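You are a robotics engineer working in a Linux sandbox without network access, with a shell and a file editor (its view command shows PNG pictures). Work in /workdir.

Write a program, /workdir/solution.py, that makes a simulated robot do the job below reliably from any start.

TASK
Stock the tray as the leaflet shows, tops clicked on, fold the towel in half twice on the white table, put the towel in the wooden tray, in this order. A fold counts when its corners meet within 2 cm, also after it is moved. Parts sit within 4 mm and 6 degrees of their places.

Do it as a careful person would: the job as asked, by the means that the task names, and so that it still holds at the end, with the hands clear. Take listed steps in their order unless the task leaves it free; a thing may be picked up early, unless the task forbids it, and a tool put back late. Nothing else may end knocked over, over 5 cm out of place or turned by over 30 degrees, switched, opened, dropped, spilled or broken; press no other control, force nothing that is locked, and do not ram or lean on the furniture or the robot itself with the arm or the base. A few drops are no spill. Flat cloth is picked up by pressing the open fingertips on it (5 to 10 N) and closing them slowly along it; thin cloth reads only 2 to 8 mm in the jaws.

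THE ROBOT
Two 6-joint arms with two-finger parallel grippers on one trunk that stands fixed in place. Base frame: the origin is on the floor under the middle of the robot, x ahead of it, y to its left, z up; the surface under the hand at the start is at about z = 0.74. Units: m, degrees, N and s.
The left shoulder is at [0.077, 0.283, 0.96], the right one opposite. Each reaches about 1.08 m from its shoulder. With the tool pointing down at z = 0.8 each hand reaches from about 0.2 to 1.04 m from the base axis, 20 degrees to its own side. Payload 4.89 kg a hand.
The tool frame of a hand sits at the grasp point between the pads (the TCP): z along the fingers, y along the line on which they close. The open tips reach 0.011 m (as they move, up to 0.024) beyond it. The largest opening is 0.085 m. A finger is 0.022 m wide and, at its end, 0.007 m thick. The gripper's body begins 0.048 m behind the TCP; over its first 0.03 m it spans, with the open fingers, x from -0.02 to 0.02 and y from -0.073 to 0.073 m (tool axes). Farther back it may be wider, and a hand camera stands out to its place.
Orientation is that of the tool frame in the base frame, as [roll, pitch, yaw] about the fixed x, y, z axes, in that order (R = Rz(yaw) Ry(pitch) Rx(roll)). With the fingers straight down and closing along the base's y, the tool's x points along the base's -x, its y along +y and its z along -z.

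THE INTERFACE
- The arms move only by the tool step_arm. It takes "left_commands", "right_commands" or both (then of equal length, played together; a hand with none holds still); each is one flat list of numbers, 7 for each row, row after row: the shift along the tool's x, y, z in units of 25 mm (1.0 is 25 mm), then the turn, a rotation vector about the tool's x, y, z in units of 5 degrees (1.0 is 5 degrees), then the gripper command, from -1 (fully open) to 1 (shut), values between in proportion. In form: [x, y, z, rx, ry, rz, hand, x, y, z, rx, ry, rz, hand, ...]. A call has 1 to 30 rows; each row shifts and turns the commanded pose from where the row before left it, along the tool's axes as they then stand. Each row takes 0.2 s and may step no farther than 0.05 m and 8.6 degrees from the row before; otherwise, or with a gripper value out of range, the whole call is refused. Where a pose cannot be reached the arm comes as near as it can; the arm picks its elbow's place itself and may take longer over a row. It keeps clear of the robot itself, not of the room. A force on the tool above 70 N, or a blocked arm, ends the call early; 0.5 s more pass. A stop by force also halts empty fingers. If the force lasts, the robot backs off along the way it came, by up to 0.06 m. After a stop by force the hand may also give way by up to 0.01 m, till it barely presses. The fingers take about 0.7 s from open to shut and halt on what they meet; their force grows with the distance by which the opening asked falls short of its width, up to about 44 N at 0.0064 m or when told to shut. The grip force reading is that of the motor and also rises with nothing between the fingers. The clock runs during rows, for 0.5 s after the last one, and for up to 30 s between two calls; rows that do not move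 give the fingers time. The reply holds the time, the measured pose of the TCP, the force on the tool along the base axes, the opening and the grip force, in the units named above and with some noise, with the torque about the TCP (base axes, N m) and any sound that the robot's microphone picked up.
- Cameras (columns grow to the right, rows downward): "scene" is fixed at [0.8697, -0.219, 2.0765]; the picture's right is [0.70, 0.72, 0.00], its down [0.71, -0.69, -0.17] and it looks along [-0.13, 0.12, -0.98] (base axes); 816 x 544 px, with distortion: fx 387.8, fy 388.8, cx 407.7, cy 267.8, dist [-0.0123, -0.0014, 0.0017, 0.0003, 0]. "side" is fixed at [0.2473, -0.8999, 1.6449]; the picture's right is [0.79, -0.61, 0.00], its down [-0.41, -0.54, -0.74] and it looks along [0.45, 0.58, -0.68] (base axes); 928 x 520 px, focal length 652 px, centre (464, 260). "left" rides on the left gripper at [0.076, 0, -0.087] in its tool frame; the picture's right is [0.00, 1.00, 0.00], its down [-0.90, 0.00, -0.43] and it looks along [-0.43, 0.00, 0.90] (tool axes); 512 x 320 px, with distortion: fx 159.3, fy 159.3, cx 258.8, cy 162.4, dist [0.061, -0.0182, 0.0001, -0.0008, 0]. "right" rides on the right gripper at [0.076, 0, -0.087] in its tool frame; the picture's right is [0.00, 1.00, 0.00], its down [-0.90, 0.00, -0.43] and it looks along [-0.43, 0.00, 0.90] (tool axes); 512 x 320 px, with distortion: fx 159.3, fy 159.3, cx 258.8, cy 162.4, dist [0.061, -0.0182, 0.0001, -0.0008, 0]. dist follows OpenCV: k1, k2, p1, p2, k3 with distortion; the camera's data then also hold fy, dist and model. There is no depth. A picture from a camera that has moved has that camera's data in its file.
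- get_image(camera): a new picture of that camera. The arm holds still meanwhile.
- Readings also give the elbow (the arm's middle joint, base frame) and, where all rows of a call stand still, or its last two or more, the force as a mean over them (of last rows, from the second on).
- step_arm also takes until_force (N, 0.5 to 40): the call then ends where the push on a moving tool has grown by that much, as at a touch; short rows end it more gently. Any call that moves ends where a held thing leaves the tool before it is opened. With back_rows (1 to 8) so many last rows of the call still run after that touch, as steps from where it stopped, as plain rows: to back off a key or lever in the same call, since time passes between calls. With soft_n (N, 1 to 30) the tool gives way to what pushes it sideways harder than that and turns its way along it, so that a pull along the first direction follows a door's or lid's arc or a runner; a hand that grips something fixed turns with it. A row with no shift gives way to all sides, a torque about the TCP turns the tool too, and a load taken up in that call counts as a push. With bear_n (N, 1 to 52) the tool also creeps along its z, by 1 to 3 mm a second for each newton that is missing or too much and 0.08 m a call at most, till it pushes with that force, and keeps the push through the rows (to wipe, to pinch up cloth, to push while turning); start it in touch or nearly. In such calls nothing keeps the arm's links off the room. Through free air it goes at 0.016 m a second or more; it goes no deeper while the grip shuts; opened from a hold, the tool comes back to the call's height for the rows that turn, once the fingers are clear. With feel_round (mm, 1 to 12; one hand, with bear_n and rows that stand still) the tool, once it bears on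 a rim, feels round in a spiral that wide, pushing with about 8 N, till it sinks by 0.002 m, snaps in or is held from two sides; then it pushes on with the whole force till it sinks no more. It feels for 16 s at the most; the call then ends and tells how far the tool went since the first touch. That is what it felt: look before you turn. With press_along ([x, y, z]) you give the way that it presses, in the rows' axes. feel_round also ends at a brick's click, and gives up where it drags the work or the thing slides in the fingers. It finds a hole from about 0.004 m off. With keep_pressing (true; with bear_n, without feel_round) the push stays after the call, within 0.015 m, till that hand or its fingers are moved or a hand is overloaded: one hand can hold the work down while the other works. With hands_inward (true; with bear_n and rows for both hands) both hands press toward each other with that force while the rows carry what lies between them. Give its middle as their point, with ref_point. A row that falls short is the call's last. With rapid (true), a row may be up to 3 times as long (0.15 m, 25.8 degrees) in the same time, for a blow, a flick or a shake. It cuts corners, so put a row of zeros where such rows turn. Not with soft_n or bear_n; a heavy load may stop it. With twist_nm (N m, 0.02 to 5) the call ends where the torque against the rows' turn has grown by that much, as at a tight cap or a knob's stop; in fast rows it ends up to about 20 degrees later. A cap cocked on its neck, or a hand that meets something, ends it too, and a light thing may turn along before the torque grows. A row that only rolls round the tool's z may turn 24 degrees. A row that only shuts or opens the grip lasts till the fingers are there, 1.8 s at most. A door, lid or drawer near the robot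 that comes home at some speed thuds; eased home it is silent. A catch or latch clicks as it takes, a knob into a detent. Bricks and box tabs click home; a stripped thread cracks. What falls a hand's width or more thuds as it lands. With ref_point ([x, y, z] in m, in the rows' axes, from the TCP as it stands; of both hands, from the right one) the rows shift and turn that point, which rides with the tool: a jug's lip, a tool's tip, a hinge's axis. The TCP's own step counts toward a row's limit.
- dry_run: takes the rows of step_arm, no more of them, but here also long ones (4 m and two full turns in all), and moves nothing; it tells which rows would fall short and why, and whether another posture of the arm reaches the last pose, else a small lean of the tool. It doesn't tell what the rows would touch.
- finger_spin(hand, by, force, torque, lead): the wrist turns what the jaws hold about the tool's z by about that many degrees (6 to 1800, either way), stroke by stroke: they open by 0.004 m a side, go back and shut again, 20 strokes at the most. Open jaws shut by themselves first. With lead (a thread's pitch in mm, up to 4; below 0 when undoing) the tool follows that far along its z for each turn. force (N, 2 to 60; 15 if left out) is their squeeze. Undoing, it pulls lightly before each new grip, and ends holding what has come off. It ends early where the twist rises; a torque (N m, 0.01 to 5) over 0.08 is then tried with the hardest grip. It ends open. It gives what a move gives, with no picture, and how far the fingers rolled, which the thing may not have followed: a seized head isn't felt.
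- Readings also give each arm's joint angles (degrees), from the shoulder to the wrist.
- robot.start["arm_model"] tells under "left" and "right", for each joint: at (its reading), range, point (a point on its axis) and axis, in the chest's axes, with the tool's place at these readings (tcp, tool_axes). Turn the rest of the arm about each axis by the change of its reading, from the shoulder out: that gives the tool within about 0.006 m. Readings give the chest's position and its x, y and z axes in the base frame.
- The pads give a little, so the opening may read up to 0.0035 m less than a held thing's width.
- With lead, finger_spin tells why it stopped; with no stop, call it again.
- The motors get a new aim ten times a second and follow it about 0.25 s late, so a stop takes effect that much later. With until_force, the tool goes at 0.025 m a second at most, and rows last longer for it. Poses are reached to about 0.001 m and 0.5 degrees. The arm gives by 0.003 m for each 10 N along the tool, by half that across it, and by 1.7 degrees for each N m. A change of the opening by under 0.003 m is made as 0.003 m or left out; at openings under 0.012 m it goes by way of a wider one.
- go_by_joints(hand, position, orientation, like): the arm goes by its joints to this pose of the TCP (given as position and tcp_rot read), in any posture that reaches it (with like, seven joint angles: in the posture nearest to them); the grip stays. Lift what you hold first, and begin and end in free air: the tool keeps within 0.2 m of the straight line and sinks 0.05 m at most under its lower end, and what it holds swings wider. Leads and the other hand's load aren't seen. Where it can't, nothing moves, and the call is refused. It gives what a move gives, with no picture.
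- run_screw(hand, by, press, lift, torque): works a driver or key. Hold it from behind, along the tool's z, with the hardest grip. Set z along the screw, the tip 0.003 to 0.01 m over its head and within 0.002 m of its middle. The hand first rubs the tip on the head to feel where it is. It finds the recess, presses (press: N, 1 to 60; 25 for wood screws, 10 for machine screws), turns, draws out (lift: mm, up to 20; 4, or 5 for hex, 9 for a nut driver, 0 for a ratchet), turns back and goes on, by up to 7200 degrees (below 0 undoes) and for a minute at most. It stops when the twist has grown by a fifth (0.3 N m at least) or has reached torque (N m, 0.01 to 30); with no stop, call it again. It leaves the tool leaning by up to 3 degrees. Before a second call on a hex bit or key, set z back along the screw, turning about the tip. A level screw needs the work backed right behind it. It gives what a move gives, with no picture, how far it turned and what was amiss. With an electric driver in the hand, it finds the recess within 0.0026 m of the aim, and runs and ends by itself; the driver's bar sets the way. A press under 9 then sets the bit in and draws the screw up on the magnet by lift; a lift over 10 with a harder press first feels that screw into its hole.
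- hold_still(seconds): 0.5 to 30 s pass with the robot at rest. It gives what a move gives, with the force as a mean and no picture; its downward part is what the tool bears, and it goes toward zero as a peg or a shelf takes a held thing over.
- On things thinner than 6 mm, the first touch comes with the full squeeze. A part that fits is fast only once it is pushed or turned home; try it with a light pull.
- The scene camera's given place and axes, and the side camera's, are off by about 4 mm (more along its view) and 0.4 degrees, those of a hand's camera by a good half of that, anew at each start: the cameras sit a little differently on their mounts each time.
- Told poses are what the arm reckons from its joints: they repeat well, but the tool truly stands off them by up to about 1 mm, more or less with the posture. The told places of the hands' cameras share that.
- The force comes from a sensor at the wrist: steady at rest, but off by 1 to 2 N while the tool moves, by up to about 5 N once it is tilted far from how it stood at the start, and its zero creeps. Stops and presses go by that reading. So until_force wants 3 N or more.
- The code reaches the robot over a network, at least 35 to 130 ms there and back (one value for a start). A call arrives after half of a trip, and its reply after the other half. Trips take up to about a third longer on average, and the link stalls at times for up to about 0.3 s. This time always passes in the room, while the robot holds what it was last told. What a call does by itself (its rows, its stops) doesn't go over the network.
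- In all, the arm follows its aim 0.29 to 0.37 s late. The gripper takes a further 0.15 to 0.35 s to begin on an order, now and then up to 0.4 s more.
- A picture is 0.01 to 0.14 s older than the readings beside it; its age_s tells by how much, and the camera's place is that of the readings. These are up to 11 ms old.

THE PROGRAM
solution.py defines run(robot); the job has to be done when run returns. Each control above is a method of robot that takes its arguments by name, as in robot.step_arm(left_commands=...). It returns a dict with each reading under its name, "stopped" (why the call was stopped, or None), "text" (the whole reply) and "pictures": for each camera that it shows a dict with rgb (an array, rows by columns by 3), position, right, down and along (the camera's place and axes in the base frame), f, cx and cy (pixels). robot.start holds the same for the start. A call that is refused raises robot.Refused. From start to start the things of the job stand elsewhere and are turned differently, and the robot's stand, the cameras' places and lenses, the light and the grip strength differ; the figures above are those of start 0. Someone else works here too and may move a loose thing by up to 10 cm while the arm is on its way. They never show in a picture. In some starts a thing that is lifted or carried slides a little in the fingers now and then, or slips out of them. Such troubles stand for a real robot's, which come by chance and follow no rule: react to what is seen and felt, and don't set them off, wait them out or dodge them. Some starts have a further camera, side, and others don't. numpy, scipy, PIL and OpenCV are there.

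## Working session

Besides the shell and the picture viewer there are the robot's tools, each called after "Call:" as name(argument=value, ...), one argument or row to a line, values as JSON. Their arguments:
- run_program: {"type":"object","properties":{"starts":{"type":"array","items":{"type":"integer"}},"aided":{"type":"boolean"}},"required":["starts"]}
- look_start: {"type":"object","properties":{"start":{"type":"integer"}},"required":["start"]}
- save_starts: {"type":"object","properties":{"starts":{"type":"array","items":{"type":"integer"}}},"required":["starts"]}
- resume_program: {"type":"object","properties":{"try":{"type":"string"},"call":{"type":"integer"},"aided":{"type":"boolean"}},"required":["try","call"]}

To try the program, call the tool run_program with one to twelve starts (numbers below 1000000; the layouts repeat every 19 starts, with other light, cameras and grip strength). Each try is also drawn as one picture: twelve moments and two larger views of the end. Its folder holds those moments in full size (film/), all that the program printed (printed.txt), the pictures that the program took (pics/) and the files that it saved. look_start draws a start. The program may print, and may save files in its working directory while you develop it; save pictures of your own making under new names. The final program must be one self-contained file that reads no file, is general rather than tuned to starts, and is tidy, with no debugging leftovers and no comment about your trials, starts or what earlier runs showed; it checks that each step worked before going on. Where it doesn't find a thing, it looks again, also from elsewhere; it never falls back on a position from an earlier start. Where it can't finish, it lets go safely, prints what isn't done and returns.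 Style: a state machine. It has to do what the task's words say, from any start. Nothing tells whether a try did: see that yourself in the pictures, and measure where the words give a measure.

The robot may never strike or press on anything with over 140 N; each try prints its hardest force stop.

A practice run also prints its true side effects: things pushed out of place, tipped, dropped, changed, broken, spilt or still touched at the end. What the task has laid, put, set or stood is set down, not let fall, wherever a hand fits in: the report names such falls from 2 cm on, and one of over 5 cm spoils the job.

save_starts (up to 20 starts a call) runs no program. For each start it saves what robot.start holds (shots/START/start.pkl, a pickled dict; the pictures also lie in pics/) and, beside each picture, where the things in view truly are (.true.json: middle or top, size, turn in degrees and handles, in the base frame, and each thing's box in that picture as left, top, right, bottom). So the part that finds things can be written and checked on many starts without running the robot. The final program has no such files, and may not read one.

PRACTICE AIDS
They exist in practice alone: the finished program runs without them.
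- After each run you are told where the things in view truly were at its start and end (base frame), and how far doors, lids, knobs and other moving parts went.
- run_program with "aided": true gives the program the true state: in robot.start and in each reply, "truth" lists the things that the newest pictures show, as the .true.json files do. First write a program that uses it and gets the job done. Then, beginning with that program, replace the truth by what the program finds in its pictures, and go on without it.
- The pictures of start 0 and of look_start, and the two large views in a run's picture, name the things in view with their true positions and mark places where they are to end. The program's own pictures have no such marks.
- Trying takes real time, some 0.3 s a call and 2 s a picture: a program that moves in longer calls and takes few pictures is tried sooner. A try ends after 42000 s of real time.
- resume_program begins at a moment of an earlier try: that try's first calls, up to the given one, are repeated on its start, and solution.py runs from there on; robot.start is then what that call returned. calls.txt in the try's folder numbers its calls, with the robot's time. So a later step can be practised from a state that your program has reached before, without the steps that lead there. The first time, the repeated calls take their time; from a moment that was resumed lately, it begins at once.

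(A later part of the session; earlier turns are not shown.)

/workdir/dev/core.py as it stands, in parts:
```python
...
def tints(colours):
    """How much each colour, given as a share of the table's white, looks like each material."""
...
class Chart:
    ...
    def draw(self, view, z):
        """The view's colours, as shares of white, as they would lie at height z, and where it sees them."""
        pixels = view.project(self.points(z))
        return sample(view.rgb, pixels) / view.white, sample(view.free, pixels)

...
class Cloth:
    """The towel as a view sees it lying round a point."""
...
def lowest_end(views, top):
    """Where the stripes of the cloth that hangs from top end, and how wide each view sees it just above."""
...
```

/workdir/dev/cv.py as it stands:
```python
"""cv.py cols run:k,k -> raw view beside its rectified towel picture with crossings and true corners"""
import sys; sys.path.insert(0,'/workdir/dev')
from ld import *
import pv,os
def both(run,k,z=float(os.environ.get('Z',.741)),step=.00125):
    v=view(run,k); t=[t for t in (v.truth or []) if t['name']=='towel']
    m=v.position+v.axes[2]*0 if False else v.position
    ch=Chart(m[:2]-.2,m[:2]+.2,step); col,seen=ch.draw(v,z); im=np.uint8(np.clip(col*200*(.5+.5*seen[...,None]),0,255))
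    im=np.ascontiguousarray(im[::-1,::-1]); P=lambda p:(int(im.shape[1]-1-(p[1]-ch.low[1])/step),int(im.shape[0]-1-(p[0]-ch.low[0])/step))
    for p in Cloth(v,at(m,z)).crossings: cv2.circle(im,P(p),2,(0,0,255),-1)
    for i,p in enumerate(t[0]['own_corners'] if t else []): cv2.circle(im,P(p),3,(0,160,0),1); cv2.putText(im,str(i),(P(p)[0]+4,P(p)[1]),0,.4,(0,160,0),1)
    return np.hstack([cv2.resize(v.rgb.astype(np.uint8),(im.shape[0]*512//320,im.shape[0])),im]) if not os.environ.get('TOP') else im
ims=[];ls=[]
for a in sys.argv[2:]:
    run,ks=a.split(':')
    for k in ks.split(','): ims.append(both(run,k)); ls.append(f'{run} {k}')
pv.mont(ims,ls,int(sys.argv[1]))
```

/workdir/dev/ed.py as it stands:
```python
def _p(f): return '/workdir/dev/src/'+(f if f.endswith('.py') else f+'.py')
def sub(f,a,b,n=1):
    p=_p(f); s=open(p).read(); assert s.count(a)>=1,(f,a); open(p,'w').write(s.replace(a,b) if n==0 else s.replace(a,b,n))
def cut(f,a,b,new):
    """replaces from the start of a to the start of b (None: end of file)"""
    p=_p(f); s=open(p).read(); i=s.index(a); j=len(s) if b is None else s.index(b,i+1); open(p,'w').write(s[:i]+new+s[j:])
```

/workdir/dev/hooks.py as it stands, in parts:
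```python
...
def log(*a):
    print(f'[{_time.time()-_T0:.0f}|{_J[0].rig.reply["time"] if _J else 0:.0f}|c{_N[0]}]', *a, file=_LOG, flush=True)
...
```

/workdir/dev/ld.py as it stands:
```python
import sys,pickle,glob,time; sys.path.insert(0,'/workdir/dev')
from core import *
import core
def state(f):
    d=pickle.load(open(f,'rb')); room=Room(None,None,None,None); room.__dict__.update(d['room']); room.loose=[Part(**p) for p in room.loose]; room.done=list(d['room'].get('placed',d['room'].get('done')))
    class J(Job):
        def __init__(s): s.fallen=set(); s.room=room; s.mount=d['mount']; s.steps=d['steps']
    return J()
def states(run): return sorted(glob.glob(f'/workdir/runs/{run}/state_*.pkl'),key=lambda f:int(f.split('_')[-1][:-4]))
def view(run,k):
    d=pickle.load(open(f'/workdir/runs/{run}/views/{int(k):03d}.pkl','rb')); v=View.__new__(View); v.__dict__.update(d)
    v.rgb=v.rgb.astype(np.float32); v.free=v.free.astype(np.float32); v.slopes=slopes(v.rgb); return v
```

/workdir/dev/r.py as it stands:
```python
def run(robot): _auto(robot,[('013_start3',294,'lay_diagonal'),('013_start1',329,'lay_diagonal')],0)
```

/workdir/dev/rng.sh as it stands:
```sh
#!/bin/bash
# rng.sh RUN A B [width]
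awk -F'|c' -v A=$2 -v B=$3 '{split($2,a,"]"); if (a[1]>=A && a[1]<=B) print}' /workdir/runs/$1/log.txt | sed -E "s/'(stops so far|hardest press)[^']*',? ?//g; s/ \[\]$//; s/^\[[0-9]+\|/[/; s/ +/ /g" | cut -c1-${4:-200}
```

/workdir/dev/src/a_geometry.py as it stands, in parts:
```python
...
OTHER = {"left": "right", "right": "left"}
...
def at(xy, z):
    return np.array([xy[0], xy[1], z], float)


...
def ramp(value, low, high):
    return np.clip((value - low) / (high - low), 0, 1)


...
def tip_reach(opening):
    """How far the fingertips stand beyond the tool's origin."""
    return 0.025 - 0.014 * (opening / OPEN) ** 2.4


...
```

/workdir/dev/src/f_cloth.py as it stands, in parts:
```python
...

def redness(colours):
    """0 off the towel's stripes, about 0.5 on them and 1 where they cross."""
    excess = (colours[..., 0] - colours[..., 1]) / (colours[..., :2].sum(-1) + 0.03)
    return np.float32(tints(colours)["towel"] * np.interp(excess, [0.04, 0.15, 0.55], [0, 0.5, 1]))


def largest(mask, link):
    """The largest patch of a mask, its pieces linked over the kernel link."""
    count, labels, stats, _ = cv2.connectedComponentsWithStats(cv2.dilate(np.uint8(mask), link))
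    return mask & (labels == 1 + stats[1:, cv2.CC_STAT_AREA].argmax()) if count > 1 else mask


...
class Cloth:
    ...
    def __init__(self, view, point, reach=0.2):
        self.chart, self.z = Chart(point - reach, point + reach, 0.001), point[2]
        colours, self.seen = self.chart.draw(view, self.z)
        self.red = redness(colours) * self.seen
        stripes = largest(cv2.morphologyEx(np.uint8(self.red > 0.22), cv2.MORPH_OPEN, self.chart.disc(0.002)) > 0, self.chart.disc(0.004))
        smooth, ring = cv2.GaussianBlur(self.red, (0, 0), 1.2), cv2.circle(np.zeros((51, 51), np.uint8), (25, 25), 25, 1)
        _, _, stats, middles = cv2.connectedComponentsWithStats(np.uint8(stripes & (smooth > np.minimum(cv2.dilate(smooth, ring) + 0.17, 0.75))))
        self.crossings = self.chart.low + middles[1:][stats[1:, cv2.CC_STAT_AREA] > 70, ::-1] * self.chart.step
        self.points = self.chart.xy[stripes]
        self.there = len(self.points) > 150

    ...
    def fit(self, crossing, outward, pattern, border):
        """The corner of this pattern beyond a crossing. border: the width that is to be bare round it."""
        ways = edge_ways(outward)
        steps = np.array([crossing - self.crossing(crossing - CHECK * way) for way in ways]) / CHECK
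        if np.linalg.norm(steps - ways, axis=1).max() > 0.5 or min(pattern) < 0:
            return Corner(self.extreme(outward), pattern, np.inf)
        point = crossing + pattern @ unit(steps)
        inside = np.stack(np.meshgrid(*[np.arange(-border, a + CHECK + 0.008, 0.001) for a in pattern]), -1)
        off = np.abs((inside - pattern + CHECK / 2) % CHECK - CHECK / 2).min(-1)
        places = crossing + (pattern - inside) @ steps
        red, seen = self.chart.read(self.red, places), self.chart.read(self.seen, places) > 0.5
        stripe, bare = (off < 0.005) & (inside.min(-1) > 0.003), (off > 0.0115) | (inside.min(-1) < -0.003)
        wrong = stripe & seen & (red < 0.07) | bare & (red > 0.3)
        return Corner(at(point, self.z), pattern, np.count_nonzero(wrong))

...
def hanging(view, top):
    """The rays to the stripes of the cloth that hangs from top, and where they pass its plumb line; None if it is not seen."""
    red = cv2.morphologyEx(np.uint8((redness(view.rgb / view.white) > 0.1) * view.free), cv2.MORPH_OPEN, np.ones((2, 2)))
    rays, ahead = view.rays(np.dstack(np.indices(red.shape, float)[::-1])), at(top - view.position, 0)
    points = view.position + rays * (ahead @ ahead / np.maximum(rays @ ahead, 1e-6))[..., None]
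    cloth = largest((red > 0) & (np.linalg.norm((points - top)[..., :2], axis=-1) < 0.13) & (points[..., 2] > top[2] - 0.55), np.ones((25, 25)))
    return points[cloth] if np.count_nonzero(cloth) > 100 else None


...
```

View /workdir/view/out.png

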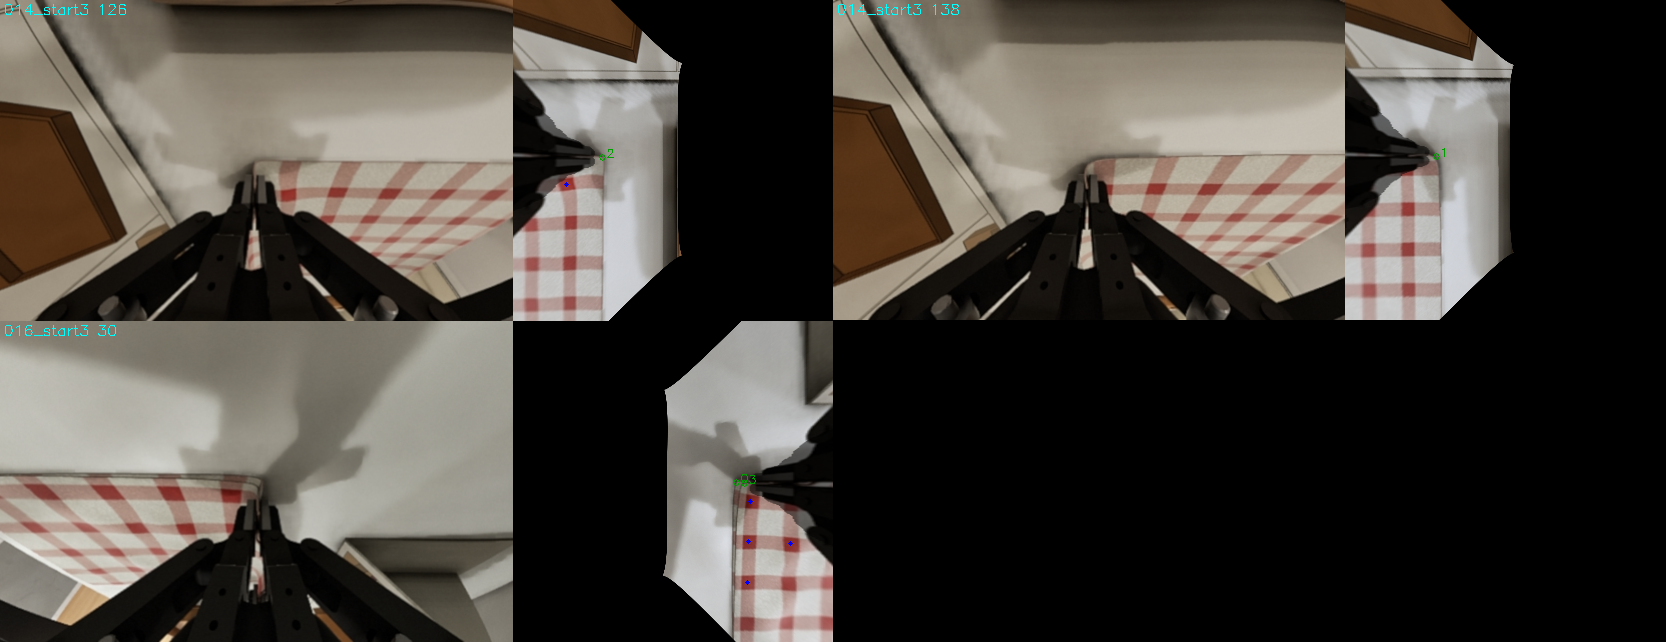

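```bash
cd /workdir && cat > /tmp/t.py <<'E'
import sys; sys.path.insert(0,'/workdir/dev')
from ld import *
ims=[]
for run,k in (('014_start3',126),('014_start3',138),('016_start3',30)):
    v=view(run,k); h=v.camera; p,R=v.poses[h]; tip=p+R[:,2]*tip_reach(0)
    c=Cloth(v,at(tip,.741)); col,seen=c.chart.draw(v,.741)
    ex=(col[...,0]-col[...,1])/(col[...,:2].sum(-1)+.03); t=tints(col)['towel']
    print(v.white, np.percentile(c.red[c.red>.1],[10,50,90,99]))
    ims.append(np.hstack([np.uint8(np.clip(x,0,1)*255)[::-1,::-1] for x in (ex*1.6,t,c.red)]))
cv2.imwrite('view/out.png',np.vstack([i[100:400] for i in ims]))
E
python /tmp/t.py
```

```text
[184. 176. 162.] [0.12101571 0.29355572 0.7009913  0.88188425]
[190. 181. 166.] [0.11608214 0.22755667 0.70285673 0.83670889]
[190. 188. 179.] [0.14838087 0.31674005 0.78376933 0.95780622]
```

View /workdir/view/out.png

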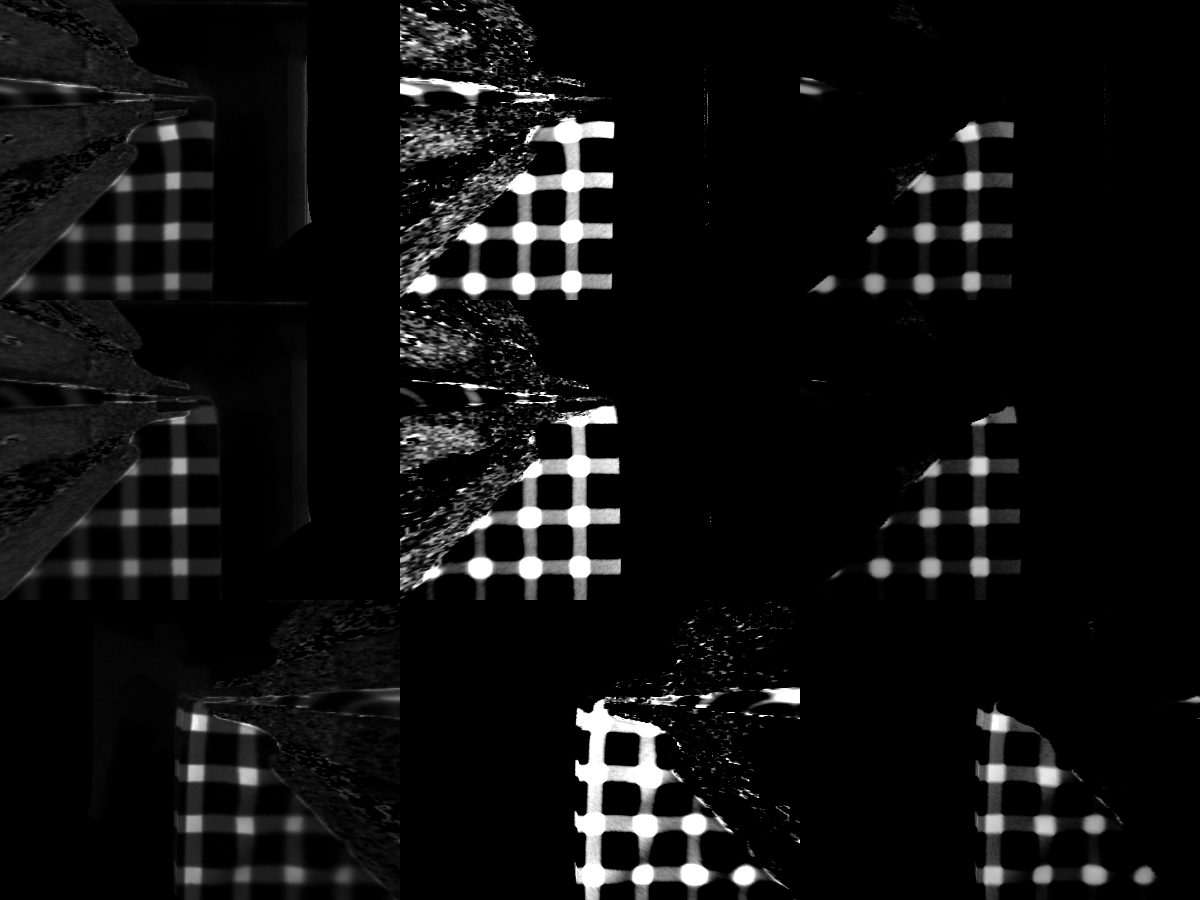

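```bash
cd /workdir && cat dev/fl.py; cat > /tmp/t.py <<'E'
import sys; sys.path.insert(0,'/workdir/dev')
from ld import *
for run,k in (('014_start3',126),('014_start3',138),('016_start3',30)):
    v=view(run,k); h=v.camera; p,R=v.poses[h]; tip=p+R[:,2]*tip_reach(0)
    c=Cloth(v,at(tip,.741)); col,seen=c.chart.draw(v,.741)
    r,g,b=np.moveaxis(col,-1,0); top=col.max(-1)+.03; hue=(g-b)/(np.maximum(r-b,0)+.02)
    ex=(col[...,0]-col[...,1])/(col[...,:2].sum(-1)+.03)
    ok=(seen>.99)&(top>.5)
    for lo,hi in ((-.02,.01),(.01,.03),(.03,.05),(.05,.07),(.07,.1),(.1,.15),(.15,.3),(.3,.6)):
        m=ok&(ex>lo)&(ex<=hi)
        if m.sum(): print(k,lo,hi,m.sum(),np.round(np.percentile(hue[m],[10,50,90]),2),np.round(np.median(((r-g)/top)[m]),2))
E
python /tmp/t.py
```

```text
"""fl.py runs -> re-scores the logged corner() calls"""
import sys,re; sys.path.insert(0,'/workdir/dev')
from ld import *
for run in sys.argv[1:]:
    last={}; out=[]
    for l in open(f'/workdir/runs/{run}/log.txt'):
        m=re.search(r'view (\d+) (left|right)',l)
        if m: last[m.group(2)]=int(m.group(1)); newest=int(m.group(1))
        m=re.search(r'corner ([\d.]+) \[(\d+), (-?\d+).*flaw (\S+)',l)
        if m:
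            o=float(m.group(1)); k={135:last.get('left'),225:last.get('right')}.get(o,newest); v=view(run,k)
            p=np.array([int(m.group(2))/1000,int(m.group(3))/1000,.741]); c=np.array([t for t in v.truth if t['name']=='towel'][0]['own_corners'])
            r=Cloth(v,p).corner(o); d=r.point-c[np.linalg.norm(c-r.point,axis=1).argmin()]
            out.append(f'{k}:{m.group(4)}>{r.flaw}{np.round(d*1000).astype(int).tolist()}'.replace(' ',''))
    print(run,*out)
126 -0.02 0.01 31701 [-1.03  0.32  0.49] 0.0
126 0.01 0.03 14488 [0.21 0.45 0.51] 0.03
126 0.03 0.05 2029 [0.13 0.18 0.42] 0.08
126 0.05 0.07 2775 [0.13 0.16 0.21] 0.11
126 0.07 0.1 5421 [0.12 0.17 0.47] 0.15
126 0.1 0.15 1537 [0.07 0.11 0.46] 0.21
126 0.15 0.3 1704 [0.04 0.07 0.09] 0.35
126 0.3 0.6 906 [0.03 0.04 0.06] 0.53
138 -0.02 0.01 37195 [-1.04  0.34  0.5 ] 0.0
138 0.01 0.03 9766 [0.16 0.44 0.51] 0.03
138 0.03 0.05 2292 [0.12 0.17 0.34] 0.08
138 0.05 0.07 2946 [0.12 0.15 0.21] 0.11
138 0.07 0.1 5449 [0.12 0.16 0.48] 0.15
138 0.1 0.15 1107 [0.07 0.11 0.46] 0.21
138 0.15 0.3 1500 [0.04 0.07 0.43] 0.36
138 0.3 0.6 755 [0.03 0.04 0.06] 0.5
30 -0.02 0.01 40446 [-0.34  0.36  0.52] -0.0
30 0.01 0.03 12309 [0.24 0.47 0.53] 0.03
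30 0.03 0.05 2110 [0.11 0.19 0.37] 0.08
30 0.05 0.07 2823 [0.11 0.16 0.25] 0.11
30 0.07 0.1 4566 [0.13 0.18 0.26] 0.16
30 0.1 0.15 2114 [0.08 0.17 0.2 ] 0.2
30 0.15 0.3 1688 [0.03 0.06 0.11] 0.35
30 0.3 0.6 1443 [0.03 0.04 0.06] 0.55
```

```bash
cd /workdir && python dev/fl.py 014_start3 015_start1 016_start3 > /tmp/fl_old.txt; cp -r dev/src dev/src_old5; python - <<'E'
import sys; sys.path.insert(0,'dev')
from ed import *
f='f_cloth.py'
cut(f,'def redness(colours):','def largest(','''def redness(colours):
    """0 off the towel's stripes, 0.05 to 0.2 on them and more than twice that where they cross."""
    r, g, b = np.moveaxis(colours, -1, 0)
    return np.float32((r - g) / (r + g + 0.03) * ramp(r - g, 0.02, 0.05) * ramp((g - b) / (np.maximum(r - b, 0) + 0.02), 0.36, 0.24))


''')
sub(f,'np.uint8(self.red > 0.22)','np.uint8(self.red > 0.055)')
sub(f,'''(smooth > np.minimum(cv2.dilate(smooth, ring) + 0.17, 0.75))''','''(smooth > np.clip(1.7 * cv2.dilate(smooth, ring), 0.1, 0.33))''')
sub(f,'stripe & seen & (red < 0.07) | bare & (red > 0.3)','stripe & seen & (red < 0.025) | bare & (red > 0.1)')
sub(f,'(redness(view.rgb / view.white) > 0.1)','(redness(view.rgb / view.white) > 0.07)')
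E
echo 'PATIENCE = 7; _LIMIT[0] = 5400' > dev/r.py; python dev/build.py dev/r.py;  python dev/fl.py 014_start3 015_start1 016_start3 > /tmp/fl_new.txt; cat /tmp/fl_old.txt /tmp/fl_new.txt; python dev/hb.py 014_start3 015_start1 016_start3;  python dev/cv.py 2 014_start3:126,138 016_start3:30,31
```

```text
['calibrate', 'check', 'check_fold', 'check_tray', 'choose', 'fetch', 'finish', 'fit', 'fold_over', 'gather', 'hand_over', 'hang', 'lay_diagonal', 'lay_out', 'leave_flat', 'make_room', 'overview', 'pick', 'recover', 'regroup', 'spread', 'stocked', 'stow', 'survey', 'swap', 'take_edge', 'take_flap', 'take_tip', 'turn_over', 'turn_round', 'uncover']
014_start3 4:0>0[2,0,0] 8:48>0[1,-2,0] 9:43>0[0,-1,0] 18:13>0[-1,-1,0] 19:188>0[-1,2,0] 22:35>0[0,0,0] 23:17>0[1,2,0] 30:196>4[1,-1,0] 31:26>0[2,-1,0] 34:38>0[2,-1,0] 35:28>0[2,0,0] 42:18>0[-2,0,0] 43:103>0[0,3,0] 46:14>0[-1,1,0] 47:91>0[0,3,0] 57:60>0[5,0,0] 58:3>0[2,-1,0] 65:11>0[0,-1,0] 66:165>0[0,2,0] 69:0>0[2,0,0] 70:46>0[1,1,0] 77:130>2[3,0,0] 78:51>0[2,1,0] 81:44>0[4,1,0] 82:8>0[2,0,0] 101:0>0[0,0,-3] 105:17>0[3,-2,0] 106:43>0[2,0,-1] 115:1>0[1,-2,0] 116:169>0[1,2,0] 119:0>0[1,-1,0] 120:26>0[4,1,0] 127:10>0[1,0,0] 128:73>0[3,1,0] 131:2>0[2,1,0] 132:49>0[4,1,0]
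015_start1 4:0>0[1,0,0] 8:39>0[0,-1,-6] 9:75>0[-1,2,-1] 17:26>0[2,3,0] 18:49>0[1,1,-1] 27:1>0[1,-5,0] 28:54>0[-1,1,-1] 74:3>0[3,0,-1]
016_start3 4:0>0[2,-1,0] 8:0>0[2,-2,0] 9:0>0[1,-1,0] 18:0>0[-2,-3,0] 19:0>0[1,2,0]
014_start3 4:0>0[2,-1,0] 8:48>0[1,-2,0] 9:43>0[0,-1,0] 18:13>0[-1,-1,0] 19:188>0[-1,2,0] 22:35>0[0,1,0] 23:17>0[1,2,0] 30:196>0[1,-1,0] 31:26>0[2,-1,0] 34:38>0[3,-1,0] 35:28>0[2,-1,0] 42:18>0[-2,0,0] 43:103>0[0,3,0] 46:14>0[-1,1,0] 47:91>0[1,2,0] 57:60>0[5,0,0] 58:3>0[2,-1,0] 65:11>0[0,-1,0] 66:165>0[0,2,0] 69:0>0[2,0,0] 70:46>0[1,1,0] 77:130>0[3,0,0] 78:51>0[2,1,0] 81:44>0[4,1,0] 82:8>0[2,0,0] 101:0>0[-1,0,-3] 105:17>0[3,-2,0] 106:43>0[2,1,-1] 115:1>0[1,-2,0] 116:169>0[2,2,0] 119:0>0[2,-1,0] 120:26>0[3,1,0] 127:10>0[1,0,0] 128:73>0[3,1,0] 131:2>0[1,1,0] 132:49>0[4,1,0]
015_start1 4:0>0[1,0,0] 8:39>0[0,-1,-6] 9:75>0[-1,1,-1] 17:26>0[2,3,0] 18:49>0[1,1,-1] 27:1>0[1,-5,0] 28:54>0[-1,1,-1] 74:3>0[3,0,-1]
016_start3 4:0>0[2,-1,0] 8:0>0[1,-1,0] 9:0>0[1,-1,0] 18:0>0[-2,-3,0] 19:0>0[1,2,0]
014_start3 l skew -4.2 est [25. 16.] true [[29.0, -0.0]] r skew -4.9 est [ 15. -21.] true [[17.0, -19.0]]
014_start3 l skew 0.0 est [17. 20.] true [[10.0, 17.0]] r skew 0.5 est [ 16. -12.] true [[12.0, -10.0]]
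014_start3 l skew -4.5 est [36. 19.] true [[24.0, 7.0]] r skew -4.7 est [ 15. -21.] true [[15.0, -19.0]]
014_start3 l skew -3.3 est [26. 17.] true [[27.0, 0.0]] r skew -2.9 est [ 17. -19.] true [[20.0, -18.0]]
014_start3 l skew -1.1 est [15. 20.] true [[19.0, 16.0]] r skew 1.1 est [ 15. -12.] true [[21.0, -8.0]]
014_start3 l skew -3.2 est [32. 19.] true [[27.0, 8.0]] r skew -3.3 est [ 18. -22.] true [[15.0, -17.0]]
014_start3 l skew -2.0 est [30. 21.] true [[29.0, 12.0]] r skew 4.3 est [ 33. -12.] true [[25.0, -8.0]]
014_start3 l skew 0.1 est [14. 17.] true [[17.0, 15.0]] r skew 2.2 est [  9. -17.] true [[23.0, -10.0]]
015_start1 l skew -3.2 est [28. 15.] true [[26.0, 0.0]] r skew -1.7 est [ 14. -19.] true [[19.0, -17.0]]
016_start3 l skew -3.6 est [26. 18.] true [[29.0, 8.0]] r skew -3.1 est [ 17. -19.] true [[19.0, -17.0]]
016_start3 l skew -2.8 est [36. 22.] true [[27.0, 13.0], [23.0, 4.0]] r skew 3.0 est [ 37. -22.] true []
```

View /workdir/view/out.png

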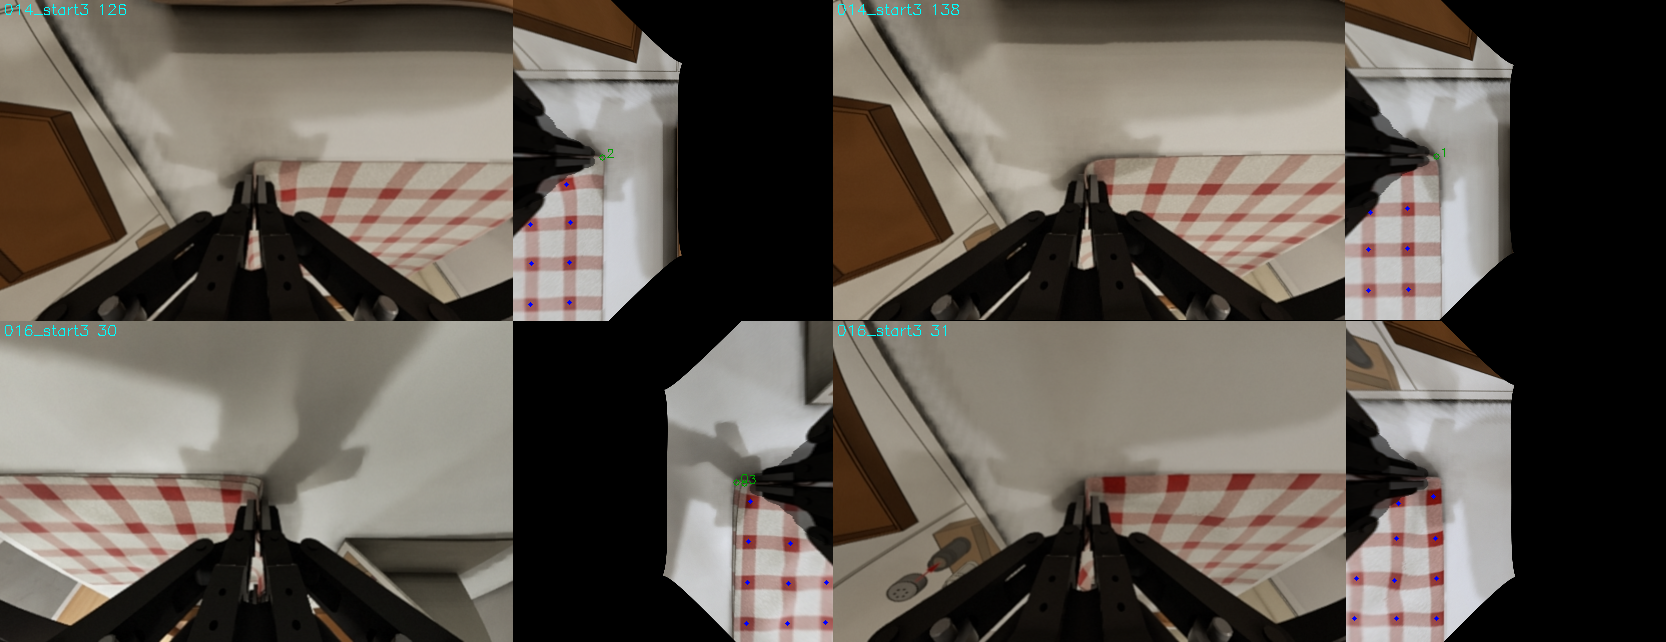

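```bash
cd /workdir && cat > dev/le.py <<'E'
"""le.py runs -> re-computes the logged lowest_end calls; prints the change"""
import sys,re; sys.path.insert(0,'/workdir/dev')
from ld import *
for run in sys.argv[1:]:
    ks=[]; out=[]
    for l in open(f'/workdir/runs/{run}/log.txt'):
        m=re.search(r'view (\d+) (left|right)',l)
        if m: ks.append(int(m.group(1)))
        m=re.search(r'lowest_end \(\[(\d+), (-?\d+), (\d+)\]',l)
        if m and len(out)<8:
            vs=[view(run,k) for k in ks[-3:]]; p,R=vs[0].poses[OTHER[vs[0].camera]]
            e,w=lowest_end(vs,p+R[:,2]*tip_reach(0))
            out.append('None' if e is None else str(np.round(e*1000-np.array(m.groups(),float)).astype(int).tolist()).replace(' ',''))
    print(run,*out)
E
python dev/le.py $(cd runs; ls -d 013_start*)
```

```text
013_start0 [0,1,-1] [0,-1,0] [0,0,0] [-1,0,1] [-2,0,-1] [-1,0,0] [-4,-3,0] [0,0,0]
013_start1 [0,0,0] [2,-1,0] [-1,-1,1] [0,0,0] [-2,-1,0] [0,0,0] [0,0,0] [0,0,-1]
013_start10 [-7,-2,0] [-3,1,0] [0,-1,0] [0,-1,-1] [0,-1,-1] [0,0,-1] [-1,-1,-2] [-1,-1,3]
013_start12 [1,0,-4] [1,0,0] [1,0,-1] [0,0,0] [1,0,-3] [0,-1,-2] [1,1,-2] [0,0,0]
013_start13 [7,-3,-1] [0,-1,0] [-2,-2,0] [-1,0,0] [0,-1,0] [-2,0,0] [-1,1,0] [1,-1,1]
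013_start16 [-8,2,0] [-1,0,-1] [1,1,0] [0,1,-1] [-1,1,0] [0,0,0] [4,3,0] [-4,-1,-1]
013_start17 [5,9,0] [1,-1,0] [0,0,0] [0,0,0] [0,0,0] [1,1,0] [1,1,-1] [-1,0,0]
013_start2 [1,-1,2] [-1,0,1] [-3,-1,1] [1,4,0] [-1,-4,1] [-1,1,0] [-2,0,0] [-3,-2,1]
013_start3 [0,0,0] [-10,1,0] [0,0,1] [-1,0,0] [-1,-1,0] [0,-1,-1] [-3,-2,8] [-1,0,1]
013_start6 [-2,0,-8] [0,0,0] [-1,-1,0] [0,0,-1] [0,0,0] [0,0,0] [1,-1,0] [-1,0,0]
013_start7
013_start8 [0,0,-1] [2,2,0] [0,1,1] [-1,1,1] [-1,0,0] [1,0,0] [0,0,1] [0,-1,1]
```

```bash
cd /workdir && cat dev/tl.sh; dev/tl.sh 013_start7 | cut -c1-260 | head -150
```

```text
#!/bin/bash
# tl.sh RUN [from-state] -> the towel part of a log, short
grep -v -E "step_arm|view" /workdir/runs/$1/log.txt | awk -v S="STATE ${2:-}" 'index($0,S){p=1} p' | sed -E 's/^\[[0-9]+\|/[/; s/ +/ /g; s/, /,/g; s/ \[\]$//' | uniq | cut -c1-150
[3|c2] STATE calibrate [('oil',0)]
[40|c25] examine left oil True [682.7,476.6,740.0] dir 0 score 0.70 err [0.7,0.6,0.0] tilt 0
[45|c29] examine left salt False [587.5,90.8,740.0] dir 0 score 0.08 err [-91.5,-8.2,0.0] tilt 0
[50|c33] examine left salt False [701.3,265.6,740.0] dir 0 score 0.09 err [22.3,166.6,0.0] tilt 0
[54|c37] examine left salt False [811.9,-68.3,740.0] dir 0 score 0.06 err [132.9,-167.3,0.0] tilt 0
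[65|c42] examine left salt False [718.3,-58.6,740.0] dir 0 score 0.08 err [39.3,-157.6,0.0] tilt 0
[65|c42] inventory [('oil',[682.7,476.6],0.7),('vinegar',[1091.6,124.0],0.82),('pepper',[923.9,234.0],0.86),('top',[915.6,335.8],0.65),('top',[748.1,2
[65|c42] STATE choose [('oil',0)]
[65|c42] STATE fetch [('oil',0)]
[71|c44] examine left oil True [682.9,476.5,740.0] dir 0 score 0.70 err [0.9,0.5,0.0] tilt 0
[82|c48] STATE hand_over [('oil',0)]
[95|c52] lower 0.1
[98|c54] STATE choose [('oil',0)]
[98|c54] STATE pick [('oil',0)]
[106|c57] examine right oil True [694.1,-152.2,740.0] dir 0 score 0.68 err [-0.9,-1.2,0.0] tilt 0
[115|c61] STATE fit [('oil',0)]
[123|c65] lower 4.2
[127|c67] STATE check [('oil',0)]
[128|c69] STATE choose [('vinegar',1)]
[128|c69] STATE fetch [('vinegar',1)]
[133|c71] examine left vinegar True [1090.6,122.4,740.0] dir 0 score 0.75 err [-1.4,-1.6,0.0] tilt 0
[145|c75] STATE hand_over [('vinegar',1)]
[156|c78] lower 0.9
[159|c80] STATE choose [('vinegar',1)]
[159|c80] STATE pick [('vinegar',1)]
[165|c83] examine right vinegar True [695.7,-151.6,740.0] dir 0 score 0.67 err [-0.3,-0.6,0.0] tilt 0
[174|c87] STATE fit [('vinegar',1)]
[184|c91] lower 0.1
[187|c93] STATE check [('vinegar',1)]
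[189|c95] STATE choose [('pourer',0)]
[189|c95] STATE fetch [('pourer',0)]
[192|c97] examine left pourer True [617.9,290.4,752.1] dir -56 score 0.53 err [-0.5,-1.1,0.3] tilt 94
[198|c101] STATE hand_over [('pourer',0)]
[212|c105] lower 0.0
[215|c107] STATE choose [('pourer',0)]
[215|c107] STATE pick [('pourer',0)]
[225|c111] examine right pourer True [686.9,-137.8,752.1] dir -54 score 0.53 err [0.1,-0.8,0.3] tilt 94
[233|c115] STATE fit [('pourer',0)]
[244|c119] lower 3.3
[252|c123] STATE check [('pourer',0)]
[252|c123] STATE choose [('pourer',1)]
[252|c123] STATE fetch [('pourer',1)]
[256|c125] examine left pourer True [783.7,453.3,752.1] dir 127 score 0.53 err [0.9,0.9,0.3] tilt 94
[262|c129] STATE hand_over [('pourer',1)]
[281|c136] lower -0.1
[284|c138] STATE choose [('pourer',1)]
[284|c138] STATE pick [('pourer',1)]
[294|c142] examine right pourer True [688.9,-166.3,752.1] dir 70 score 0.48 err [-0.2,-1.0,0.3] tilt 94
[301|c146] STATE fit [('pourer',1)]
[304|c147] TROUBLE in fit a hand did not get where it should (stopped in row 13 (right hand): the held thing left the tool; the commanded pose is now 
[304|c147] STATE recover [('pourer',1)]
[306|c148] STATE survey [('pourer',1)]
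[338|c170] examine left salt False [813.9,-67.8,740.0] dir 0 score 0.16 err [129.9,-148.8,0.0] tilt 0
[343|c174] examine left salt False [587.5,86.0,740.0] dir 0 score 0.07 err [-96.5,5.0,0.0] tilt 0
[354|c179] examine left salt False [702.0,255.8,740.0] dir 0 score 0.08 err [18.0,174.8,0.0] tilt 0
[354|c179] inventory [('pepper',[923.9,233.8],0.86),('top',[748.1,265.4],0.64),('top',[915.7,335.5],0.62),('pourer',[773.4,-301.4],0.52)] tray [ 0.769
[354|c179] STATE choose [('pourer',1)]
[354|c179] STATE pick [('pourer',1)]
[361|c184] examine right pourer True [765.1,-300.1,758.1] dir 33 score 0.47 err [-0.3,-0.8,-0.7] tilt 94
[361|c184] STATE choose [('pourer',1)]
[361|c184] STATE fetch [('pourer',1)]
[363|c186] examine right pourer True [765.5,-299.8,758.1] dir 33 score 0.46 err [0.1,-0.5,-0.7] tilt 94
[370|c190] STATE hand_over [('pourer',1)]
[377|c193] lower -0.4
[380|c195] STATE choose [('pourer',1)]
[380|c195] STATE pick [('pourer',1)]
[383|c198] examine right pourer True [687.0,-164.9,752.1] dir 50 score 0.48 err [-0.4,-0.0,0.3] tilt 94
[391|c202] STATE fit [('pourer',1)]
[403|c207] lower 1.3
[411|c211] STATE check [('pourer',1)]
[411|c211] STATE choose [('salt',2)]
[411|c211] TROUBLE in choose no salt is to be seen
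[411|c211] STATE recover [('salt',2)]
[412|c212] STATE survey [('salt',2)]
[432|c230] inventory [('pepper',[923.9,234.0],0.84),('top',[748.1,265.4],0.65),('top',[915.9,335.5],0.63),('salt',[951.3,-236.7],0.39)] tray [ 0.7691 
[432|c230] STATE choose [('salt',2)]
[432|c230] STATE make_room [('salt',2)]
[432|c230] TROUBLE in make_room there is no room to take the salt
[432|c230] STATE recover [('salt',2)]
[463|c231] STATE survey [('salt',2)]
[518|c255] examine left salt True [699.0,281.8,760.0] dir -21 score 0.33 err [43.0,190.0,-10.0] tilt 0
[518|c255] inventory [('pepper',[923.7,234.0],0.84),('top',[747.9,265.4],0.62),('top',[915.6,335.8],0.63),('salt',[699.0,281.8],0.33)] tray [ 0.7691 -
[518|c255] STATE choose [('salt',2)]
[518|c255] STATE fetch [('salt',2)]
[521|c257] examine left salt True [701.8,284.4,760.0] dir -23 score 0.34 err [45.4,191.8,-10.0] tilt 0
[529|c261] STATE hand_over [('salt',2)]
[538|c264] lower -0.3
[541|c266] STATE choose [('salt',2)]
[541|c266] STATE pick [('salt',2)]
[554|c274] examine right salt True [715.7,-140.0,760.0] dir -92 score 0.35 err [21.6,-234.0,-10.0] tilt 0
[565|c278] TROUBLE in pick the salt is not in the jaws
[565|c278] STATE recover [('salt',2)]
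[566|c279] STATE survey [('salt',2)]
[587|c298] inventory [('pepper',[923.4,233.8],0.84),('top',[716.3,-150.5],0.68),('top',[915.5,335.5],0.6),('salt',[649.4,58.1],0.4)] tray [ 0.7691 -0.
[587|c298] STATE choose [('salt',2)]
[587|c298] STATE fetch [('salt',2)]
[620|c302] examine left salt True [650.7,52.9,760.0] dir 5 score 0.41 err [-12.4,-8.4,-10.0] tilt 0
[628|c306] STATE hand_over [('salt',2)]
[635|c309] lower -0.5
[639|c311] STATE choose [('salt',2)]
[639|c311] STATE pick [('salt',2)]
[650|c317] examine right salt True [707.9,-92.4,740.0] dir 0 score 0.49 err [-0.1,0.6,0.0] tilt 0
[660|c321] STATE fit [('salt',2)]
[671|c325] lower 3.7
[674|c327] STATE check [('salt',2)]
[677|c330] STATE choose [('pepper',3)]
[677|c330] STATE fetch [('pepper',3)]
[681|c332] examine left pepper True [925.0,238.0,740.0] dir 0 score 0.49 err [1.0,5.0,0.0] tilt 0
[690|c336] STATE hand_over [('pepper',3)]
[702|c340] lower 0.3
[705|c342] STATE choose [('pepper',3)]
[705|c342] STATE pick [('pepper',3)]
[713|c346] examine right pepper True [693.5,-91.1,740.0] dir 0 score 0.61 err [-0.5,-0.1,0.0] tilt 0
[720|c350] STATE fit [('pepper',3)]
[732|c355] lower 3.8
[735|c357] STATE check [('pepper',3)]
[737|c359] STATE choose [('top',2)]
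[737|c359] STATE pick [('top',2)]
[741|c361] examine right top True [715.5,-152.2,740.0] dir 0 score 0.71 err [-0.5,-1.2,0.5] tilt 0
[749|c365] STATE fit [('top',2)]
[757|c368] lower 8.3
[782|c373] STATE check [('top',2)]
[782|c373] STATE choose [('top',3)]
[782|c373] STATE fetch [('top',3)]
[787|c375] examine left top True [914.7,335.4,740.0] dir 0 score 0.78 err [-0.3,0.4,0.5] tilt 0
[795|c379] STATE hand_over [('top',3)]
[808|c384] lower -0.6
[811|c386] STATE choose [('top',3)]
[811|c386] STATE pick [('top',3)]
[819|c390] examine right top True [694.6,-151.8,740.0] dir 0 score 0.70 err [-1.4,-0.8,0.5] tilt 0
[827|c394] STATE fit [('top',3)]
[835|c397] lower 8.9
[860|c402] STATE check [('top',3)]
[866|c406] lower 9.5
[876|c410] TROUBLE in check the top is not fast in its place
[876|c410] STATE recover [('top',3)]
[877|c411] STATE survey [('top',3)]
[903|c431] examine right top True [807.0,-472.2,763.0] dir -3 score 0.56 err [1.0,-0.2,0.5] tilt 180
[903|c431] inventory [('top',[807.0,-472.2],0.56)] tray [ 0.7714 -0.3671 0.0702] table [ 0.9351 -0.0708] {'left': [2.6,1.9,-1.2,6.1,-4.5,-0.4],'right'
[903|c431] STATE choose [('top',3)]
[903|c431] STATE make_room [('top',3)]
[903|c431] TROUBLE in make_room there is no room to take the top
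[903|c431] STATE recover [('top',3)]
[905|c432] STATE survey [('top',3)]
[930|c451] examine right top True [806.1,-473.4,763.0] dir -6 score 0.51 err [0.1,-1.4,0.5] tilt 180
[930|c451] inventory [('top',[806.1,-473.4],0.51)] tray [ 0.7714 -0.3671 0.0702] table [ 0.9351 -0.0708] {'left': [2.6,1.9,-1.2,6.1,-4.5,-0.4],'right'
[930|c451] STATE choose [('top',3)]
[930|c451] STATE make_room [('top',3)]
[930|c451] TROUBLE in make_room there is no room to take the top
[930|c451] STATE recover [('top',3)]
```

```bash
cd /workdir && dev/rng.sh 013_start7 392 411 | cut -c1-330; dev/rng.sh 013_start7 363 374 | cut -c1-230; grep -n "view" runs/013_start7/log.txt | awk '{print $1,$3,$4}' | tr '\n' ' ' | cut -c1-2500
```

```text
[821|c392] step_arm 8 {'until_force': 6} R [694.9, -151.5, 766.2] F[-0.2, -0.3, 0.4] w60.5 
[824|c393] step_arm 1 R [694.9, -151.6, 766.3] F[-0.3, 0.0, 0.4] w42.0 
[826|c394] step_arm 2 R [694.8, -151.7, 775.8] F[-0.1, -0.3, -0.7] w42.0 
[827|c394] STATE fit [('top', 3)]
[827|c395] step_arm 24 R [869.0, -465.1, 853.2] F[-0.6, -0.7, -0.3] w42.0 
[832|c396] step_arm 3 R [871.1, -464.7, 840.8] F[0.2, -0.2, -0.5] w42.0 
[834|c397] step_arm 3 {'until_force': 5} R [871.5, -464.2, 832.2] F[0.1, -0.6, 0.3] w42.0 
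[835|c397] lower 8.9
[835|c398] step_arm 5 {'bear_n': 8, 'feel_round': 4} R [868.8, -465.9, 830.5] F[-1.2, 0.2, 7.3] w42.0 ['the right tool went since the first touch: [-0.0027, -0.0017, -0.0014]']
[852|c399] step_arm 12 {'bear_n': 20} R [868.3, -465.6, 828.1] F[-3.3, -0.5, 19.7] w42.0 
[856|c400] step_arm 1 R [868.4, -465.6, 828.1] F[-3.3, -0.7, 19.7] w42.0 
[856|c401] step_arm 3 R [868.3, -465.7, 828.0] F[-0.2, -0.5, -0.3] w57.5 
[859|c402] step_arm 2 R [868.3, -465.8, 844.4] F[0.1, -0.3, -0.4] w57.5 
[860|c402] STATE check [('top', 3)]
[860|c403] step_arm 1 R [867.9, -465.9, 864.4] F[-0.2, -0.4, -0.6] w57.5 
[861|c404] step_arm 4 R [870.3, -464.5, 889.9] F[0.2, -0.8, -0.5] w0.0 
[863|c405] step_arm 4 R [870.8, -464.6, 853.2] F[0.3, -0.9, 0.1] w0.0 
[864|c406] step_arm 3 {'until_force': 5} R [871.2, -464.5, 848.5] F[0.2, -0.4, 0.6] w0.0 
[866|c406] lower 9.5
[866|c407] step_arm 12 {'bear_n': 30} R [874.0, -464.7, 847.9] F[2.0, 1.0, 30.5] w0.0 
[869|c408] step_arm 12 {'bear_n': 42} R [876.5, -464.9, 847.2] F[6.2, 0.5, 41.8] w0.0 
[872|c409] step_arm 12 {'bear_n': 52} R [876.8, -464.9, 847.0] F[5.8, 0.3, 52.1] w0.0 
[875|c410] step_arm 2 R [876.6, -464.8, 847.7] F[-0.1, -1.0, 1.1] w0.0 ['stopped in row 2 (right hand): the force on the tool passed its limit at 70 N (the readings are from after the stop); the comma
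[876|c410] TROUBLE in check the top is not fast in its place
[876|c410] STATE recover [('top', 3)]
[876|c411] step_arm 3 L [360.0, 419.5, 1150.5] F[-0.4, 0.2, 0.6] w58.0 R [876.7, -464.8, 847.7] F[0.1, -1.1, 0.6] w0.0
[877|c411] STATE survey [('top', 3)]
[744|c363] step_arm 8 {'until_force': 6} R [715.4, -152.9, 765.1] F[0.1, -0.6, 0.1] w60.5 
[746|c364] step_arm 1 R [715.7, -152.8, 765.3] F[-0.3, -1.0, 0.3] w41.5 
[748|c365] step_arm 2 R [715.7, -152.9, 774.7] F[0.1, -0.5, -0.8] w41.5 
[749|c365] STATE fit [('top', 2)]
[749|c366] step_arm 24 R [870.3, -399.4, 852.2] F[-0.3, -0.6, -0.2] w41.5 
[755|c367] step_arm 3 R [870.4, -399.4, 839.8] F[0.1, -0.3, -0.2] w41.5 
[756|c368] step_arm 3 {'until_force': 5} R [871.4, -399.6, 830.6] F[0.2, -0.6, -0.1] w41.5 
[757|c368] lower 8.3
[757|c369] step_arm 5 {'bear_n': 8, 'feel_round': 4} R [871.8, -405.0, 823.7] F[1.7, 3.4, 6.6] w41.5 ['the right tool went since the first touch: [0.0004, -0.0058, -0.0043]']
[775|c370] step_arm 12 {'bear_n': 20} R [872.7, -404.7, 820.3] F[-0.2, 5.0, 19.0] w41.5 ['heard: snap']
[778|c371] step_arm 1 R [872.7, -404.7, 820.3] F[-0.2, 4.9, 18.9] w41.5 
[779|c372] step_arm 3 R [873.3, -405.3, 820.0] F[-0.1, -0.4, 0.0] w57.3 
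[781|c373] step_arm 2 R [870.3, -407.8, 837.5] F[0.1, -0.9, -0.2] w57.3 
[782|c373] STATE check [('top', 2)]
[782|c373] STATE choose [('top', 3)]
[782|c373] STATE fetch [('top', 3)]
[782|c374] step_arm 16 L [949.5, 403.4, 792.3] F[-0.6, 0.3, 1.0] w60.7 
1:[0|0|c0] overview [('oil', 3:[3|3|c2] 1 scene 5:[7|3|c3] 2 scene 7:[10|8|c5] 3 left 8:[11|8|c6] 4 right 10:[13|10|c8] 5 left 11:[14|10|c9] 6 right 13:[17|14|c11] 7 left 14:[18|14|c12] 8 right 16:[22|19|c14] 9 left 17:[23|19|c15] 10 right 19:[27|22|c17] 11 left 21:[30|24|c19] 12 left 24:[34|28|c22] 13 left 27:[59|40|c25] 14 left 30:[62|43|c27] 15 left 32:[64|45|c29] 16 left 35:[67|47|c31] 17 left 37:[69|50|c33] 18 left 40:[72|52|c35] 19 left 42:[74|54|c37] 20 left 45:[76|56|c39] 21 left 48:[84|65|c42] 22 left 54:[90|71|c44] 23 left 72:[126|106|c57] 24 right 88:[151|128|c69] 25 right 92:[155|133|c71] 26 left 109:[187|165|c83] 27 right 125:[213|189|c95] 28 right 129:[216|192|c97] 29 left 148:[251|225|c111] 30 right 168:[289|256|c125] 31 left 190:[330|294|c142] 32 right 203:[346|308|c150] 33 left 204:[347|308|c151] 34 right 206:[349|310|c153] 35 left 207:[349|310|c154] 36 right 209:[351|313|c156] 37 left 210:[352|313|c157] 38 right 213:[356|318|c160] 39 left 215:[358|320|c162] 40 left 217:[361|322|c164] 41 left 219:[363|324|c166] 42 left 221:[374|332|c168] 43 left 223:[379|338|c170] 44 left 226:[381|340|c172] 45 left 228:[383|343|c174] 46 left 231:[385|345|c176] 47 left 234:[393|354|c179] 48 left 241:[398|360|c182] 49 right 243:[399|361|c184] 50 right 248:[402|363|c186] 51 right 265:[421|383|c198] 52 right 289:[466|417|c214] 53 left 290:[467|417|c215] 54 right 292:[469|419|c217] 55 left 293:[469|419|c218] 56 right 295:[472|421|c220] 57 left 296:[473|421|c221] 58 right 299:[477|426|c224] 59 left 301:[479|428|c226] 60 left 303:[481|430|c228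] 61 left 305:[483|432|c230] 62 left 315:[536|468|c234] 63 left 316:[536|468|c235] 64 right 318:[538|470|c237] 65 left 319:[539|470|c238] 66 right 321:[541|472|c240] 67 left 322:[541|472|c241] 68 right 324:[545|476|c243] 69 left 326:[547|478|c245] 70 left 328:[549|480|c247] 71 left 330:[551|482|c249] 72 left 332:[602|514|c251] 73 left 334:[605|516|c253] 74 left 336:[607|518|c255] 75 left 342:[610|521|c257] 76 left 360:[646|550|c270] 77 right 362:[649|552|c272] 78 right 364:[651|554|c274] 79 right 376:[667|571|c282] 80 left 377:[667|571|c283] 81 right 379:[669|573|c285] 82 left 380:[670|573|c286] 83 right 382:[672|575|c288] 84 left 383:[673|575|c289] 85 right 385:[677|579|c291] 86 left 387:[679|581|c293] 87 left 389:[681|583|c295] 88 left 392:[684|587|c298] 89 left 397:[734|618|c300] 90 left 399:[737|620|c302] 91 left 417:[791|648|c315] 92 right 419:[794|650|c317] 93 right 436:[824|677|c330] 94 right 440:[827|681|c332] 95 lef
```

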